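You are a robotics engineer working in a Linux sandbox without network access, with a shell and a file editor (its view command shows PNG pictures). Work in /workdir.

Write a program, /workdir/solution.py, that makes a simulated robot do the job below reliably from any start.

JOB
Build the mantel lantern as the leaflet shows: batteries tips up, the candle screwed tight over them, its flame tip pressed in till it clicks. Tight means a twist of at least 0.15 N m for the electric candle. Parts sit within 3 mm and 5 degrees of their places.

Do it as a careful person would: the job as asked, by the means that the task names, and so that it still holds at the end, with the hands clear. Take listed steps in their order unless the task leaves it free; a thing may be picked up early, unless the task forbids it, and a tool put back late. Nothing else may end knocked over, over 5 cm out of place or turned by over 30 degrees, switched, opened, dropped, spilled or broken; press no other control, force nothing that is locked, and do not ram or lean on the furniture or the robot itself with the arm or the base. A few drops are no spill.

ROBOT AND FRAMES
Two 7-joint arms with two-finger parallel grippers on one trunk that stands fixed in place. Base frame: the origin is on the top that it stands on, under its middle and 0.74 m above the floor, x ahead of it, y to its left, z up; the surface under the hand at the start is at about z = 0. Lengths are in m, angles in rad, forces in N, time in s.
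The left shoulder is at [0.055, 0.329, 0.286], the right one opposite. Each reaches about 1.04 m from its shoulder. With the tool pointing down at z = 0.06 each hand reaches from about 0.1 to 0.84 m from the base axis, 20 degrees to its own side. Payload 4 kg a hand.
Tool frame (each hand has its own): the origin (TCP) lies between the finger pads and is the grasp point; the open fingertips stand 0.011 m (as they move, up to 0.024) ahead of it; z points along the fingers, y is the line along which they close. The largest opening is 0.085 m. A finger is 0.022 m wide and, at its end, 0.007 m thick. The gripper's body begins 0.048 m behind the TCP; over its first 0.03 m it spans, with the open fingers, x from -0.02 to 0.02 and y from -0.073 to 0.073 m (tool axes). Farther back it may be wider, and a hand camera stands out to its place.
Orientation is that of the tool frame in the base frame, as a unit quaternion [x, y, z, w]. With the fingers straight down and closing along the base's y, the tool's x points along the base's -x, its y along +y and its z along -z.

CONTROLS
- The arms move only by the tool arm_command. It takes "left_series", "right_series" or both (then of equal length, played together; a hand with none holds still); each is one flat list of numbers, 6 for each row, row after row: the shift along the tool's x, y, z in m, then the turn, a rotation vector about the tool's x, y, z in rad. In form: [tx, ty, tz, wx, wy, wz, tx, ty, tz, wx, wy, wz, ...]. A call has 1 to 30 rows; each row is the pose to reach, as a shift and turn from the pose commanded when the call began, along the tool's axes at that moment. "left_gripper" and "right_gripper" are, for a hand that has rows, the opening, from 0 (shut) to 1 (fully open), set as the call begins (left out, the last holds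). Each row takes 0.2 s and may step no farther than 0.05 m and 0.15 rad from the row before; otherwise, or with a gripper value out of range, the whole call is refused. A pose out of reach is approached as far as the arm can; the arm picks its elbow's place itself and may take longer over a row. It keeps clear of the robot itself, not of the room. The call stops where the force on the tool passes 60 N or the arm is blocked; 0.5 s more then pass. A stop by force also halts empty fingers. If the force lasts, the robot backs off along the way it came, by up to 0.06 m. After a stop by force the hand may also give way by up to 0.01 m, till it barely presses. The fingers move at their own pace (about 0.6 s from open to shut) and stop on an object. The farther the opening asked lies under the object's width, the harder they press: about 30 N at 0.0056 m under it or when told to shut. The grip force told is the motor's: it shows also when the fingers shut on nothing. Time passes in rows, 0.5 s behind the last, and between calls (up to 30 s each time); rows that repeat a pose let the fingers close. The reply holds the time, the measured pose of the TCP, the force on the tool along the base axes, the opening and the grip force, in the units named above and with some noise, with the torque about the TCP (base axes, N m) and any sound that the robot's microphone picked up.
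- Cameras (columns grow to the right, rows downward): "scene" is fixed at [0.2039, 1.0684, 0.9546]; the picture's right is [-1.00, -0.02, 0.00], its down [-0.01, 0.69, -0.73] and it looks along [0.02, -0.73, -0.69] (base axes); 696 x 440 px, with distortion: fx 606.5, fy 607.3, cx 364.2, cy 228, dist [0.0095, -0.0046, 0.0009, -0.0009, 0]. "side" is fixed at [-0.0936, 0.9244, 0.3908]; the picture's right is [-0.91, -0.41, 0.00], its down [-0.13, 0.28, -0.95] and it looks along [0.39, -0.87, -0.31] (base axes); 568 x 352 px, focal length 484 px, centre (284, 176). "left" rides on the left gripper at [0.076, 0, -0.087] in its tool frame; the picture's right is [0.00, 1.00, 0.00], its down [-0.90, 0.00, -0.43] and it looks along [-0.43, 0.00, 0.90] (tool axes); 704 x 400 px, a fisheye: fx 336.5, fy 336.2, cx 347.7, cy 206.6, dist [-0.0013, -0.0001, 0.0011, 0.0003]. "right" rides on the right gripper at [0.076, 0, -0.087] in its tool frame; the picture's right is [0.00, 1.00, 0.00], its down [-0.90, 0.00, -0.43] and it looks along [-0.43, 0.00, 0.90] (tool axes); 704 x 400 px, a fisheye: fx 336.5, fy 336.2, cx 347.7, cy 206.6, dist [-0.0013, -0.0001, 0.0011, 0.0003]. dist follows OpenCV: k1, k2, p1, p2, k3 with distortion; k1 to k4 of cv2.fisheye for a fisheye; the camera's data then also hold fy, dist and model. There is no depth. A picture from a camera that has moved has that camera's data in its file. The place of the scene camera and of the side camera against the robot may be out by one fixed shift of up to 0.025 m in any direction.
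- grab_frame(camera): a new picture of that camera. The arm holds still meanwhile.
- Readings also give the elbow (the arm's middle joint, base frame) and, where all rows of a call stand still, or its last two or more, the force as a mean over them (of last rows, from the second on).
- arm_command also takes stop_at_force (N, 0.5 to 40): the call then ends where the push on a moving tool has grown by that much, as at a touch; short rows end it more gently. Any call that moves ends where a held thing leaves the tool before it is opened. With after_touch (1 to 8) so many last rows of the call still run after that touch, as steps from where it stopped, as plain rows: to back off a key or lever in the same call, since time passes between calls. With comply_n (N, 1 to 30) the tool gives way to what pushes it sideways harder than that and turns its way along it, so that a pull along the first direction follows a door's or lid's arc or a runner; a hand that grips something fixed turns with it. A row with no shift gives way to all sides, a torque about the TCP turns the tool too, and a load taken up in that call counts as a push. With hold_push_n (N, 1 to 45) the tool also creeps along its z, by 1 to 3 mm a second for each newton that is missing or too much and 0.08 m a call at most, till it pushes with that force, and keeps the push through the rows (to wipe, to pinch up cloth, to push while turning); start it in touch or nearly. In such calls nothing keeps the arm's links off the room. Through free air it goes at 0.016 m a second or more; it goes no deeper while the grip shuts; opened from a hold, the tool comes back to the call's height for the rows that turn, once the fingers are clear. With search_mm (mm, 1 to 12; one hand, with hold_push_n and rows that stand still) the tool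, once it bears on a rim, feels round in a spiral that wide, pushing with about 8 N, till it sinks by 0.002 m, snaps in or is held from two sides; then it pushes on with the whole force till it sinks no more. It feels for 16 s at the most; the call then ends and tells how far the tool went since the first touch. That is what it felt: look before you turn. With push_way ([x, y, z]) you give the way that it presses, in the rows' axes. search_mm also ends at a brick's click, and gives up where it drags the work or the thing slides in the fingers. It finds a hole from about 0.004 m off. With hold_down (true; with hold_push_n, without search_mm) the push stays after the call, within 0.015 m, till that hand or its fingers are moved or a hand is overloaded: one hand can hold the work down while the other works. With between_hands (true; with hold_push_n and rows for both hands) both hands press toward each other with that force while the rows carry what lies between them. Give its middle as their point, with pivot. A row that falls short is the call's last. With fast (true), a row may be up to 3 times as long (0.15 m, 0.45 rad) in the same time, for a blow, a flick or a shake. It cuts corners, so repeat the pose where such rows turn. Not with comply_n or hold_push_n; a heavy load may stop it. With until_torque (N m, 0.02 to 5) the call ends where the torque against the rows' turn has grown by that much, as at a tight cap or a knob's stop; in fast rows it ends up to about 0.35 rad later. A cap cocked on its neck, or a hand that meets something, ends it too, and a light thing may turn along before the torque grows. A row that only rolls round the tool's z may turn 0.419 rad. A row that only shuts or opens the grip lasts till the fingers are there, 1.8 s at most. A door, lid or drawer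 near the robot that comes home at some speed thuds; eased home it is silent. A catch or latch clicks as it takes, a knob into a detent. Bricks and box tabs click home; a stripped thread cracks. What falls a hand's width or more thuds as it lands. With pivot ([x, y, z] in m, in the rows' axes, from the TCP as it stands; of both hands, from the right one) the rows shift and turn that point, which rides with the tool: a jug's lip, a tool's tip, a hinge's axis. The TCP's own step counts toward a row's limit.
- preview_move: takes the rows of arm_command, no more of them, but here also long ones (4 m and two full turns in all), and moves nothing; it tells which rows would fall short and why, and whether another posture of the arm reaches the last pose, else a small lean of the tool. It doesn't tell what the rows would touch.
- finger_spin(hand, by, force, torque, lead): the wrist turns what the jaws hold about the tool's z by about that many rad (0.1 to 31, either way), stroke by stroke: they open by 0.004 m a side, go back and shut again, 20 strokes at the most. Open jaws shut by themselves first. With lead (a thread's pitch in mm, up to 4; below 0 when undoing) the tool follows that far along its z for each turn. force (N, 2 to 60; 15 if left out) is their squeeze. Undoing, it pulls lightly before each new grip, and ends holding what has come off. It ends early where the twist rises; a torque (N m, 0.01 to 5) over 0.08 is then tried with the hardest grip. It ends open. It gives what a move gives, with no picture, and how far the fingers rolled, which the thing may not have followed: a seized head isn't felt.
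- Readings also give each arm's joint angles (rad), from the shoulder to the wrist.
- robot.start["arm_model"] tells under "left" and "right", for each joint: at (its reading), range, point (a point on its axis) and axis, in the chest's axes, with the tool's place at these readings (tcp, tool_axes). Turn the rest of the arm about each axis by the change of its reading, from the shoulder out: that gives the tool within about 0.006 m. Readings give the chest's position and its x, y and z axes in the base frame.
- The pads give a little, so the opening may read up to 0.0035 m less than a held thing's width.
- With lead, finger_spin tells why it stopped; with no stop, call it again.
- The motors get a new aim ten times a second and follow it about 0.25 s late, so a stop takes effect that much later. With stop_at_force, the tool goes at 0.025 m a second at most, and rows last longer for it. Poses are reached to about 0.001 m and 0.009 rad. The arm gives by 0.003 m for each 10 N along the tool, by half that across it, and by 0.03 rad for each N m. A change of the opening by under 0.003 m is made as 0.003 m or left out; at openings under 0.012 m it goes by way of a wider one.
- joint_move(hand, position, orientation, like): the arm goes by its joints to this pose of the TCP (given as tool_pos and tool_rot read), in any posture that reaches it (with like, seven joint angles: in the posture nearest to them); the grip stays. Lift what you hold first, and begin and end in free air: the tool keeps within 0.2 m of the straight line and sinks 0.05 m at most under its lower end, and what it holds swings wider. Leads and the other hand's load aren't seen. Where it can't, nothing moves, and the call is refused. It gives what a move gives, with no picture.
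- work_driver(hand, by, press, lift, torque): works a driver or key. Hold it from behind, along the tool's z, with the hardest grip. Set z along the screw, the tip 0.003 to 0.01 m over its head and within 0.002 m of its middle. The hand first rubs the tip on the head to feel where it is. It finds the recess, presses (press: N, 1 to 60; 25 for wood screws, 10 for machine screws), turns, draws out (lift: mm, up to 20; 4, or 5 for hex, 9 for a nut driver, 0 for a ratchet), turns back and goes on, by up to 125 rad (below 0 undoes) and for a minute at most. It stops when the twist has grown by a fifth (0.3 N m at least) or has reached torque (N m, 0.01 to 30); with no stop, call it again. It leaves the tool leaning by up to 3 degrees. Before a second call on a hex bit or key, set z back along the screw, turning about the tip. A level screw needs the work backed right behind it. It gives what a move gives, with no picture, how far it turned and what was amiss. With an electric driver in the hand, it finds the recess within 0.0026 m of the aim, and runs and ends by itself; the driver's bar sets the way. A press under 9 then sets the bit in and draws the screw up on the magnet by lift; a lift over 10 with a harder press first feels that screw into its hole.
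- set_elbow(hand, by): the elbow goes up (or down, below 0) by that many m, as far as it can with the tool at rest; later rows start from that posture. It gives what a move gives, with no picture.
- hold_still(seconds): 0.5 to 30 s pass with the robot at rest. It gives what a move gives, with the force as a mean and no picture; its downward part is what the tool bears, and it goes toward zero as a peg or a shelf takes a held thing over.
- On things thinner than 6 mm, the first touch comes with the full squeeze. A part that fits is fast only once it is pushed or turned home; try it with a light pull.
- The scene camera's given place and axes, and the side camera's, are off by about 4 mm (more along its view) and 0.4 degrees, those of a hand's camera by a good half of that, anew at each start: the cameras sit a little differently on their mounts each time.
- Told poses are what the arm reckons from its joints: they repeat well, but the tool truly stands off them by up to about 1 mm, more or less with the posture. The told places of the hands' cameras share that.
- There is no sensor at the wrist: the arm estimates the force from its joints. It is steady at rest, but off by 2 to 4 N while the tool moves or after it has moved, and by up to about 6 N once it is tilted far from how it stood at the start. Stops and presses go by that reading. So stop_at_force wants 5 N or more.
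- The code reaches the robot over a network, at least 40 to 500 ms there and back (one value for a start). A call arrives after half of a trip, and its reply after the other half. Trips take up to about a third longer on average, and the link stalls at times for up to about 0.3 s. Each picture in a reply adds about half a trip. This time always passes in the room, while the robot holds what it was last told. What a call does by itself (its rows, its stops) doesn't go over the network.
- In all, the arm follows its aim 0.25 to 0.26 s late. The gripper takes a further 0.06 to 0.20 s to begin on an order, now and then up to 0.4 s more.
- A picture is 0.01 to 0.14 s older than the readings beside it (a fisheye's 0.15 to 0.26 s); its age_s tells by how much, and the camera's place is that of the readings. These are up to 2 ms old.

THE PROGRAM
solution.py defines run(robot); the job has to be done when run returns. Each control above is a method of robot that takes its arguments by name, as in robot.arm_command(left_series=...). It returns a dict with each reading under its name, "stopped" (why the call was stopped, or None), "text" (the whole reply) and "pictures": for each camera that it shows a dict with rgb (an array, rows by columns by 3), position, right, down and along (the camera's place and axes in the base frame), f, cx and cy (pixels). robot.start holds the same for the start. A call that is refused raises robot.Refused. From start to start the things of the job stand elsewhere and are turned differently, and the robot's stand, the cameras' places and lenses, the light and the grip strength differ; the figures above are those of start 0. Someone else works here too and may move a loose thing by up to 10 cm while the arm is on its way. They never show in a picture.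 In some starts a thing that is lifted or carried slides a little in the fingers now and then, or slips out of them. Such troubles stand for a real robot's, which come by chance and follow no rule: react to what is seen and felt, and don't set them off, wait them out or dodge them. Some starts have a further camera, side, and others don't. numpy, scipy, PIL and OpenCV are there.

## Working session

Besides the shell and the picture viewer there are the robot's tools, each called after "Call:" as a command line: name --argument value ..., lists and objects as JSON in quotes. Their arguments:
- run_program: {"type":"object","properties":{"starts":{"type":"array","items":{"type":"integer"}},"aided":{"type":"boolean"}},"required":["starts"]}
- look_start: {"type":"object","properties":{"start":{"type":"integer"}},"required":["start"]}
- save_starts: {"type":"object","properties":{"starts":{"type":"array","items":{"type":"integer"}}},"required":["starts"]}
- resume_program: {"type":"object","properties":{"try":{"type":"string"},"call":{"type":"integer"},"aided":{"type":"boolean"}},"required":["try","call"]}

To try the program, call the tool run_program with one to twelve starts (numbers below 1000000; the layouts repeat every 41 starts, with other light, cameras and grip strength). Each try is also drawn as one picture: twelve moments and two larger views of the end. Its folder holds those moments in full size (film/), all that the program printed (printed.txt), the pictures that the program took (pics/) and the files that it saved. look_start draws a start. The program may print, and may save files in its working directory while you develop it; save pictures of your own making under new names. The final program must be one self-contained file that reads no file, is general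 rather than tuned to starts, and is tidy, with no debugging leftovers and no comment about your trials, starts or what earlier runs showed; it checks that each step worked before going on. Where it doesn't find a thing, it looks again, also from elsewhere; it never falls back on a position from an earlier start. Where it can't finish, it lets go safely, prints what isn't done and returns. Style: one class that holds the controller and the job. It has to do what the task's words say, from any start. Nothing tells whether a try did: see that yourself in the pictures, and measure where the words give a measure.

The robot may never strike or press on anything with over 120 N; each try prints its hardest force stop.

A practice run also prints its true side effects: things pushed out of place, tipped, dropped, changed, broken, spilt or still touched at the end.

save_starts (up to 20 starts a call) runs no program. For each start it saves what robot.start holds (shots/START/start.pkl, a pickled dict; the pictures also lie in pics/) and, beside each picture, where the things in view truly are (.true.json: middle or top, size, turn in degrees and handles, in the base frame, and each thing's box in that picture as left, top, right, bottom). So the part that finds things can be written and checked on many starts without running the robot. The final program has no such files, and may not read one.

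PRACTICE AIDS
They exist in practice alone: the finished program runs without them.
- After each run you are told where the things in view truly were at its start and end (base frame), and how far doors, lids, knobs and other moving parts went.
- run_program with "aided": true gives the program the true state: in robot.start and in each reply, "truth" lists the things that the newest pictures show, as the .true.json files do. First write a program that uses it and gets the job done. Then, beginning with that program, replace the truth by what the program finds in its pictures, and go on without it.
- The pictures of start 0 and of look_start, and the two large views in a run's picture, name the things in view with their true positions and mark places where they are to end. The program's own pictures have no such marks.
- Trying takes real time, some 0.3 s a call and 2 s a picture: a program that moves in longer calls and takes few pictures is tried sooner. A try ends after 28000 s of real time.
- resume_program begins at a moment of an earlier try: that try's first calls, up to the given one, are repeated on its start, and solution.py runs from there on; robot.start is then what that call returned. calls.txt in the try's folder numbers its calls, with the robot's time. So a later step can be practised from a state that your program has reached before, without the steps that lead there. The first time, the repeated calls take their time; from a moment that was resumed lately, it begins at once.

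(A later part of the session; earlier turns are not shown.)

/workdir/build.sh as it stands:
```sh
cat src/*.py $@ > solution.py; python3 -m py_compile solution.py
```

```bash
cd /workdir && ./build.sh && wc -l src/*.py solution.py && ls runs | tail -3
```

```text
   120 src/00_head.py
   302 src/10_motion.py
   252 src/20_pictures.py
   203 src/30_fitting.py
   233 src/40_planning.py
   177 src/50_looking.py
   167 src/60_handling.py
    97 src/70_job.py
  1551 solution.py
  3102 total
017_start4
018_start4
019_start4
```

```bash
cd /workdir && cat src/00_head.py src/10_motion.py
```

```text
"""Builds the mantel lantern: two batteries, candle, flame tip, chimney and roof onto the foot.

Every part is a body of revolution.  Its pose is (base, axis): the middle of its lower end and the
way from there to its upper end.  Lengths are in m, angles in rad, all in the robot's base frame.
"""
import itertools
import math

import cv2
import numpy as np
from scipy.spatial import cKDTree
from scipy.spatial.transform import Rotation

HANDS = ("left", "right")
UP = np.array([0.0, 0.0, 1.0])
FULL_OPEN = 0.085
PLAY = 0.012                                       # how much wider than a part the fingers go round it
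CAMERA_AT = np.array([0.076, 0.0, -0.087])         # in the tool frame
CAMERA_AXES = Rotation.from_euler("YZ", [-0.446, math.pi / 2]).as_matrix()
STEPS = ["battery 1", "battery 2", "candle", "flame", "chimney", "roof"]
TABLE_MIDDLE, TABLE_SPAN = (0.42, 0.0), 0.62       # the square that the arms can reach

# Each part's section (radius, height along its axis), and the corners of it that show as edges.
SECTION = {kind: (np.array(corners) / 1000, edges) for kind, (corners, edges) in {
    "foot": ([(0, 0), (56, 0), (56, 9.5), (35.8, 18), (35.8, 28), (33.3, 28), (30.4, 25), (30.4, 18), (18, 18),
              (18, 46), (17.05, 48.6), (0, 48.6)], (1, 2, 3, 4, 5, 8, 10)),
    "battery": ([(0, 0), (6.8, 0), (6.8, 33.2), (6.8, 47), (0, 47)], (1, 2, 3)),
    "candle": ([(0, 50), (18.5, 50), (18.5, 0), (22.9, 0), (22.8, 75.5), (4.1, 74.3), (4, 65), (0, 65)], (2, 3, 4, 5)),
    "flame": ([(0, 0), (3.8, 0), (3.8, 12), (6.8, 12), (7.2, 20), (6.5, 28), (4, 37), (0.5, 45), (0, 45)], (1, 3)),
    "chimney": ([(26, 0), (29.3, 0), (29.3, 135), (26, 135)], (1, 2, 3)),
    "roof": ([(0, 0), (25, 0), (25, 8), (36, 8), (36, 10.7), (5, 30), (5, 33), (10.8, 33), (10.8, 47.3),
              (0, 47.3)], (4, 7, 8)),
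}.items()}
LENGTH = {"foot": 0.05, "battery": 0.05, "candle": 0.076, "flame": 0.045, "chimney": 0.135, "roof": 0.05}
# Cylinders (radius, from, to along the axis) that stand for each part as an obstacle.
SOLID = {
    "foot": [(0.056, 0, 0.012), (0.047, 0, 0.017), (0.036, 0, 0.028), (0.018, 0, 0.05)],
    "battery": [(0.007, 0, 0.05)],
    "candle": [(0.023, 0, 0.076)],
    "flame": [(0.004, 0, 0.045), (0.007, 0.012, 0.034)],
    "chimney": [(0.0295, 0, 0.135)],
    "roof": [(0.025, 0, 0.025), (0.036, 0.008, 0.018), (0.011, 0, 0.05)],
}
# How each part is gripped: its width, the pinch's height on it, the fingertips' reach past the pinch, the best lean.
GRIP = {"battery": (0.014, 0.041, 0.006, 0.0), "candle": (0.046, 0.052, 0.012, 0.9), "flame": (0.0143, 0.023, 0.006, 1.45),
        "chimney": (0.0586, 0.117, 0.012, 0.0), "roof": (0.022, 0.042, 0.011, 0.0)}
# Heights of each part's lower end: above all that it goes over, where its fit begins, and in its seat.
SEAT = {"battery": (0.075, 0.0495, 0.02), "candle": (0.078, 0.0495, 0.024), "flame": (0.104, 0.096, 0.0845),
        "chimney": (0.142, 0.028, 0.02), "roof": (0.165, 0.155, 0.147)}
BELOW = {"battery": "foot", "candle": "foot", "flame": "candle", "chimney": "foot", "roof": "chimney"}
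TIGHT, SCREWED_DOWN = 0.27, 0.02                   # the candle's twist in N m, and its height then
BORE_OFFSET, BORE_RADIUS, BORE_TOP = 0.0086, 0.0073, 0.0488
# Colours, told against the table's wood; "free" is space through which some view sees that wood.
FREE, WOOD, DARK, HOLE, PALE, CREAM, BLUE, ORANGE, BRASS, DULL = range(10)
# What each part looks like: a colour with the rings (radius, height) that have it.
LOOKS = {
    "foot": [(DARK, [(0.048, 0.012)]), (DULL, [(0.016, 0.047)]), (WOOD, [(0.07, 0)]), (DARK, [(0.033, 0.026)])],
    "battery": [(BLUE, [(0, 0.008), (0, 0.022)]), (PALE, [(0, 0.045)]), (FREE, [(0.018, 0.012), (0.018, 0.04)])],
    "candle": [(CREAM, [(0.021, 0.005), (0.021, 0.038), (0.021, 0.071)]), (FREE, [(0.04, 0.01), (0.04, 0.066)]),
               (FREE, [(0.021, -0.009), (0.021, 0.085)])],
    "flame": [(ORANGE, [(0, 0.018), (0, 0.026), (0, 0.033)]), (PALE, [(0, 0.005)]), (FREE, [(0.015, 0.022)])],
    "chimney": [(DULL, [(0.024, 0.015)]), (DULL, [(0.024, 0.07)]), (DULL, [(0.026, 0.13)]),
                (FREE, [(0.042, 0.01), (0.042, 0.07), (0.042, 0.13)]), (FREE, [(0.025, 0.15)])],
    "roof": [(DARK, [(0.028, 0.015)]), (BRASS, [(0.005, 0.045)]), (WOOD, [(0.05, 0)])],
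}


class Setback(Exception):
    """A step did not go as planned and has to be tried anew."""


def unit(v):
    v = np.asarray(v, float)
    return v / (np.linalg.norm(v, axis=-1, keepdims=True) + 1e-12)


def level(angle):
    """The level direction at this angle from the base's x."""
    return np.stack([np.cos(angle), np.sin(angle), 0 * np.asarray(angle)], -1)


def turned(vector):
    return Rotation.from_rotvec(vector).as_matrix()


def ramp(value, none, full):
    return np.clip((value - none) / (full - none), 0, 1)


def kind_of(name):
    return name.split()[0]


def middle_of(name, pose):
    return pose[0] + pose[1] * LENGTH[kind_of(name)] / 2


def width_of(load):
    """How wide a held part is between the fingers; it may be pinched end to end."""
    kind = kind_of(load[0])
    return LENGTH[kind] if abs(load[2][1]) > 0.7 else GRIP[kind][0]


def other_than(hand):
    return HANDS[hand == "left"]


def across(axis):
    """Two directions square to the axis and to each other."""
    first = unit(np.cross(axis, UP) if abs(axis[2]) < 0.9 else np.cross([0, 1.0, 0], axis))
    return first, np.cross(axis, first)


def hand_axes(axis, side, lean):
    """Tool axes that point down a part's axis, with the camera to one side, leaning away from it."""
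    sin, cos = np.sin(lean)[..., None], np.cos(lean)[..., None]
    x, z = cos * side + sin * axis, sin * side - cos * axis
    return np.stack([x, np.cross(z, x), z], -1)


class LanternBuilder:
    def __init__(self, robot):
        self.robot = robot
        self.state = dict(robot.start)
        self.random = np.random.default_rng(0)
        self.arms = {hand: self.read_arm(hand) for hand in HANDS}
        self.mount = {hand: np.zeros(6) for hand in HANDS}   # how each hand camera sits off its told place
        self.calibrated = set()
        self.rays, self.wood = {}, {}
        self.parts = {}                                      # name -> (base, axis) of what is not in a hand
        self.seated = []                                     # the parts that are built in
        self.missing = {}                                    # name -> where to look for it first
        self.bore_angle = None
        self.block, self.block_shifted = None, False         # the parts block's place and angle
        self.restless = 0.0                                  # how far plans vary after a setback
        self.held = {hand: None for hand in HANDS}           # (name, base, axis) in the tool frame
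        self.room = {"unseen": self.convex([UP, -level(0.0)], [0.27, -0.12]),      # guesses till the first look
                     "ahead": self.convex([-level(0.0)], [-0.7]),
                     "left": self.convex([[0, -1, 0]], [-0.48]), "right": self.convex([[0, 1, 0]], [-0.48])}

    # ------------------------------------------------------------------ controls

    def note(self, *words):
        np.set_printoptions(suppress=True, linewidth=200)
        print(f"[{self.state['time']:.0f}]", *(np.round(np.hstack(w), 4) if isinstance(w, (tuple, np.ndarray)) else round(float(w), 4) if isinstance(w, (float, np.floating)) else w for w in words), file=open("log.txt", "a"))

    def dump(self, view):
        import pickle
        self.views = getattr(self, "views", 0) + 1
        keep = {k: getattr(self, k) for k in ("mount", "calibrated", "parts", "held", "seated", "room", "bore_angle", "missing", "wood")}
        keep["state"] = {k: v for k, v in self.state.items() if k != "pictures"}
        keep["hand"] = view["hand"]
        pickle.dump(keep, open(f"view_{self.views:03d}.pkl", "wb"))
        self.note("view", self.views, view["hand"])

    def send(self, control, **arguments):
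        reply = getattr(self.robot, control)(**arguments)
        self.state.update(reply)
        if reply.get("heard") or reply.get("stopped") and "force on the tool changed" not in reply["stopped"]:
            self.note("!!", control, reply.get("heard"), reply.get("stopped"))
        return reply

    def pose(self, hand):
        return (np.array(self.state[hand + "_tool_pos"]),
                Rotation.from_quat(self.state[hand + "_tool_rot"]).as_matrix())

    def joints(self, hand):
        return np.array(self.state[hand + "_joint angles"])

    def opening(self, hand):
        return self.state[hand + "_grip_width"]

    def move(self, hand, place=None, axes=None, opening=None, step=0.03, rest=0, **options):
        """One straight move of the tool; gives the reply."""
        here, now = self.pose(hand)
        shift = np.zeros(3) if place is None else now.T @ (place - here)
        turn = np.zeros(3) if axes is None else Rotation.from_matrix(now.T @ axes).as_rotvec()
        count = math.ceil(max(np.linalg.norm(shift) / step, np.linalg.norm(turn) / 0.14, 1))
        count = min(count, 30 - rest)
        shares = np.minimum(np.arange(1, count + rest + 1) / count, 1)
        options[hand + "_series"] = np.outer(shares, np.r_[shift, turn]).ravel().tolist()
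        if opening is not None:
            options[hand + "_gripper"] = float(np.clip(opening / FULL_OPEN, 0, 1))
        reply = self.send("arm_command", **options)
        self.check_hold(hand)
        return reply

    def reach(self, hand, place, axes=None, within=0.002, **options):
        """A straight move through free air, corrected till the tool is there."""
        for _ in range(4):
            reply = self.move(hand, place, axes, **options)
            miss = np.linalg.norm(self.pose(hand)[0] - place)
            if reply["stopped"] or miss > 0.012:
                raise Setback(f"the {hand} hand did not get to its pose")
            if miss < within:
                break

    def check_hold(self, hand):
        if self.held[hand] and self.opening(hand) < width_of(self.held[hand]) - 0.007:
            name, self.held[hand] = self.held[hand][0], None
            self.missing[name] = self.pose(hand)[0]
            raise Setback(f"the {name} slipped out of the fingers")

    # ------------------------------------------------------------------ kinematics

    def read_arm(self, hand):
        """The arm's joint axes in the base frame, and a stock of postures to start searches from."""
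        model = self.state["arm_model"][hand]
        chest, origin = np.array(self.state["chest axes"]).T, np.array(self.state["chest position"])
        arm = {"at": np.array(model["at"]), "range": np.array(model["range"]).T,
               "point": np.array(model["point"]) @ chest.T + origin, "axis": unit(np.array(model["axis"]) @ chest.T),
               "tcp": chest @ model["tcp"] + origin,
               "axes": Rotation.from_matrix(chest @ np.array(model["tool_axes"]).T).as_matrix()}
        stock = self.random.uniform([-2.4, -0.4, -1.0, 0.1, -2.9, -2, -3], [2.4, 1.8, 1.0, 2.5, 2.9, 2, 3], (200000, 7))
        place, axes = self.forward(arm, stock)[:2]
        useful = (axes[:, 2, 2] < 0.3) & (place[:, 2] > -0.05) & (place[:, 2] < 0.55) & (place[:, 0] > -0.15)
        arm["stock"], arm["index"] = stock[useful], cKDTree(self.pose_key(place[useful], axes[useful]))
        return arm

    @staticmethod
    def pose_key(place, axes):
        return np.hstack([place - 0.31 * axes[:, :, 2], 0.25 * axes[:, :, 2], 0.12 * axes[:, :, 0]])

    @staticmethod
    def forward(arm, postures):
        """Tool place, tool axes, joint points and joint axes for rows of joint angles."""
        turn, shift = np.tile(np.eye(3), (len(postures), 1, 1)), np.zeros((len(postures), 3))
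        points, axes = [], []
        for point, axis, angle in zip(arm["point"], arm["axis"], (postures - arm["at"]).T[:, :, None, None]):
            points.append(turn @ point + shift)
            axes.append(turn @ axis)
            cross = np.cross(np.eye(3), axis)
            turn = turn @ (np.eye(3) + np.sin(angle) * cross + (1 - np.cos(angle)) * (cross @ cross))
            shift = points[-1] - turn @ point
        return turn @ arm["tcp"] + shift, turn @ arm["axes"], np.stack(points, 1), np.stack(axes, 1)

    def inverse(self, hand, place, axes, postures, rounds=24, relax=True):
        """Postures near the given ones that reach the poses, and whether they do."""
        arm = self.arms[hand]
        low, high = arm["range"]
        postures = np.array(postures, float)
        for left in range(rounds, -1, -1):
            tcp, now, points, ways = self.forward(arm, postures)
            error = np.hstack([place - tcp, 0.3 * Rotation.from_matrix(axes @ now.transpose(0, 2, 1)).as_rotvec()])
            if not left:
                return postures, np.linalg.norm(error, axis=1) < 0.002
            wish = np.zeros_like(postures)
            if relax and left > 5:
                wish = -0.5 * ((2 * postures - low - high) / (high - low)) ** 7
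                wish[:, 2] -= 0.25 * postures[:, 2]
            gain = np.concatenate([np.cross(ways, tcp[:, None] - points), 0.3 * ways], 2)
            jacobian = gain.transpose(0, 2, 1)
            need = error[..., None] - jacobian @ wish[..., None]
            change = wish + (gain @ np.linalg.solve(jacobian @ gain + 3e-4 * np.eye(6), need))[..., 0]
            change /= np.maximum(1, np.abs(change).max(1, keepdims=True) / 0.5)
            postures = np.clip(postures + change, low + 0.06, high - 0.06)

    def strain(self, hand, postures):
        """A cost for joints near their ends, a straight wrist and an elbow swung far out."""
        low, high = self.arms[hand]["range"]
        margin = np.minimum(postures - low, high - postures)
        return (12 * (np.maximum(0, 0.45 - margin) ** 2).sum(1) + 8 * np.maximum(0, 0.35 - np.abs(postures[:, 5])) ** 2
                + 0.15 * postures[:, 2] ** 2 + 0.02 * postures[:, 4] ** 2)

    # ------------------------------------------------------------------ clearance

    @staticmethod
    def convex(normals, offsets):
        return np.array(normals, float), np.array(offsets, float)

    @staticmethod
    def finger_reach(opening):
        """How far the fingertips stand ahead of the TCP."""
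        return 0.024 - 0.057 * (1 - math.sqrt(1 - ((opening / 2 - 0.006) / 0.057) ** 2))

    def hand_balls(self, opening, load=None):
        """Balls (x, y, z, radius) in the tool frame that stand for the hand and for what it holds."""
        tip, half = self.finger_reach(opening), opening / 2
        finger = [(x, half + 0.0035, tip - 0.003, 0.004) for x in (-0.0075, 0, 0.0075)]
        finger += [(x, half + 0.004, tip - 0.012, 0.005) for x in (-0.0065, 0.0065)]
        finger += [(x, half + 0.0065, tip - 0.023, 0.0075) for x in (-0.005, 0.005)]
        finger += [(0, half + 0.011, tip - 0.036, 0.013), (0, half + 0.014, tip - 0.053, 0.019),
                   (0, 0.03 + 0.27 * opening, -0.062, 0.023), (0, 0.04, -0.09, 0.025), (0.052, 0.024, -0.172, 0.032)]
        balls = finger + [(x, -y, z, r) for x, y, z, r in finger]
        balls += [(0, 0, -0.085, 0.04), (0, 0, -0.12, 0.043), (0.078, 0, -0.097, 0.028), (0.05, 0, -0.125, 0.025)]
        balls += [(0, 0, z, 0.05) for z in (-0.16, -0.2, -0.24, -0.275, -0.31)]
        if load:
            name, base, axis = load
            for radius, low, high in SOLID[kind_of(name)]:
                inset = min(radius * 0.6, (high - low) / 2)
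                balls += [(*(base + axis * s), radius) for s in np.linspace(low + inset, high - inset, 3)]
        return np.array(balls)

    @staticmethod
    def link_balls(points):
        """Balls along the upper arm and the forearm."""
        centres = [points[:, a] + share * (points[:, b] - points[:, a])
                   for a, b, shares in ((1, 3, (0.4, 0.55, 0.7, 0.85, 1)), (3, 5, (0.2, 0.4, 0.6, 0.8))) for share in shares]
        return np.stack(centres, 1), np.array([0.055] * 4 + [0.078] + [0.055] * 4)

    def body_balls(self, hand, postures, opening, load=None):
        place, axes, points, _ = self.forward(self.arms[hand], postures)
        balls = self.hand_balls(opening, load)
        centres, radii = self.link_balls(points)
        return (np.concatenate([place[:, None] + balls[:, :3] @ axes.transpose(0, 2, 1), centres], 1),
                np.r_[balls[:, 3], radii])

    @staticmethod
    def cylinder_distance(points, base, axis, radius, low, high):
        along = (points - base) @ axis
        out = np.sqrt(np.maximum(((points - base) ** 2).sum(-1) - along ** 2, 0)) - radius
        over = np.maximum(low - along, along - high)
        return np.hypot(np.maximum(out, 0), np.maximum(over, 0)) + np.minimum(np.maximum(out, over), 0)

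    def robot_cylinders(self):
        """The two arms' stands and the post between them."""
        return ([(self.arms[hand]["point"][1] * [1, 1, 0], UP, 0.057, 0, 0.33) for hand in HANDS]
                + [(np.array([0, y, 0.106]), level(0.0), 0.014, -0.115, 0.071) for y in (-0.017, 0, 0.017)]
                + [(np.zeros(3), UP, 0.049, 0, 0.09), (0.1 * UP, unit([-0.25, 0, 1]), 0.03, 0, 0.9)])

    def gaps(self, centres, radii, ignore=()):
        """Each ball's distance from the room, the parts and the robot's fixed members (not from the top)."""
        gap = np.full(centres.shape[:-1], 1.0)
        for name, (normals, offsets) in self.room.items():
            if name not in ignore:
                gap = np.minimum(gap, (centres @ normals.T - offsets).max(-1))
        for name, (base, axis) in self.parts.items():
            for solid in SOLID[kind_of(name)] if name not in ignore else ():
                gap = np.minimum(gap, self.cylinder_distance(centres, base, axis, *solid))
        for cylinder in self.robot_cylinders():
            gap = np.minimum(gap, self.cylinder_distance(centres, *cylinder) - 0.004)
        return gap - radii

    @staticmethod
    def ball_gaps(centres, radii, others, sizes):
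        others, sizes = others[sizes > 0.012], sizes[sizes > 0.012]
        square = (centres ** 2).sum(-1, keepdims=True) - 2 * centres @ others.T + (others ** 2).sum(-1)
        return (np.sqrt(np.maximum(square, 0)) - sizes).min(-1) - radii

    def clearance(self, hand, postures, opening, load=None, ignore=(), alone=False):
        """The least gap of each posture; bulky members need more room than the fingers."""
        centres, radii = self.body_balls(hand, postures, opening, load)
        height = centres[..., 2] - radii
        gap = np.minimum(self.gaps(centres, radii, ignore), np.where(radii < 0.008, 8 * (height + 0.002), height))
        if not alone:
            other = other_than(hand)
            far, sizes = self.body_balls(other, self.joints(other)[None], self.opening(other), self.held[other])
            gap = np.minimum(gap, self.ball_gaps(centres, radii, far[0], sizes) - 0.015)
        return (gap - np.where(radii > 0.045, 0.012, 0)).min(1)

    # ------------------------------------------------------------------ paths

    def postures_for(self, hand, place, axes, seeds=6):
        """Several postures for each pose: their pose numbers and the postures."""
        arm = self.arms[hand]
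        near = arm["index"].query(self.pose_key(place, axes), seeds)[1]
        number = np.repeat(np.arange(len(place)), seeds)
        postures, good = self.inverse(hand, place[number], axes[number], arm["stock"][near.ravel()])
        good &= np.abs(postures[:, 2]) < 1.7
        return number[good], postures[good]

    @staticmethod
    def sampled(corners, spacing=0.05):
        """Postures along a path that is straight in the joints between its corners."""
        pieces = [np.linspace(a, b, 2 + int(np.abs((b - a) * [1, 1, 0.7, 0.8, 0.5, 0.5, 0.25]).max() / spacing))
                  for a, b in zip(corners, corners[1:])]
        return np.vstack(pieces)

    def find_path(self, hand, start, goal, opening, load=None):
        """Corners of a short and low path clear of everything, or None."""
        arm, ends = self.arms[hand], np.array([start, goal])
        place, axes = self.forward(arm, ends)[:2]
        raised = [self.inverse(hand, place + rise * UP, axes, ends, 10, False)[0] for rise in (0.05, 0.1, 0.17, 0.25)]
        paths = [[start, goal]]
        for first, last in raised:
            paths += [[start, first, goal], [start, last, goal], [start, first, last, goal]]
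        low, high = arm["range"]
        for _ in range(120):
            first, last = raised[self.random.integers(4)] if self.random.random() < 0.6 else ends
            via = first + (last - first) * np.clip(self.random.normal(0.5, 0.45, 7), -0.1, 1.1)
            via += self.random.normal(0, 0.25, 7) * self.random.random()
            paths.append([start, first, np.clip(via, low + 0.1, high - 0.1), last, goal])
        at_ends = np.minimum(self.clearance(hand, ends, opening, load) - 0.003, 0.022)
        ranked = []
        for path in paths:
            postures = self.sampled(path)
            tcp = self.forward(arm, postures)[0]
            length = np.linalg.norm(np.diff(tcp, axis=0), axis=1).sum() + 0.05 * np.abs(np.diff(postures, axis=0)).sum()
            ranked.append((length + 0.02 * len(path) + (3 if load else 0.5) * tcp[:, 2].max(), len(ranked), path, postures, tcp))
        for _, _, path, postures, tcp in sorted(ranked):
            need = (at_ends + 0.25 * np.linalg.norm(tcp[:, None] - place, axis=2)).min(1).clip(None, 0.022)
            if all((self.clearance(hand, postures[k::4], opening, load) >= need[k::4]).all() for k in (2, 0, 1, 3)
                   if len(postures) > k):
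                return path
        return None

    def travel(self, hand, goal):
        """Takes the arm to a posture by a clear path; tells whether there was one."""
        path = self.find_path(hand, self.joints(hand), goal, self.opening(hand), self.held[hand]) or []
        for start, end in zip(path, path[1:]):
            if np.abs(end - start).max() > 0.01:
                self.hop(hand, start, end)
        return bool(path)

    def hop(self, hand, start, end, splits=3):
        """One piece of a path; it is halved where it bends much or is refused."""
        place, axes = self.forward(self.arms[hand], np.linspace(start, end, 9))[:2]
        bend = np.linalg.norm(place - np.linspace(place[0], place[-1], 9), axis=1).max()
        if not splits or (bend < 0.12 and place[:, 2].min() > place[[0, -1], 2].min() - 0.03):
            try:
                reply = self.send("joint_move", hand=hand, position=place[-1].tolist(), like=end.tolist(),
                                  orientation=Rotation.from_matrix(axes[-1]).as_quat().tolist())
                self.check_hold(hand)
                if reply["stopped"]:
                    raise Setback(f"the {hand} arm was stopped on its way")
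                return
            except self.robot.Refused as refusal:
                self.note("refused", hand, splits, start, end, place[0], place[-1], str(refusal))
                if not splits:
                    return self.reach(hand, place[-1], axes[-1], within=0.01)
        self.hop(hand, start, (start + end) / 2, splits - 1)
        self.hop(hand, (start + end) / 2, end, splits - 1)
```

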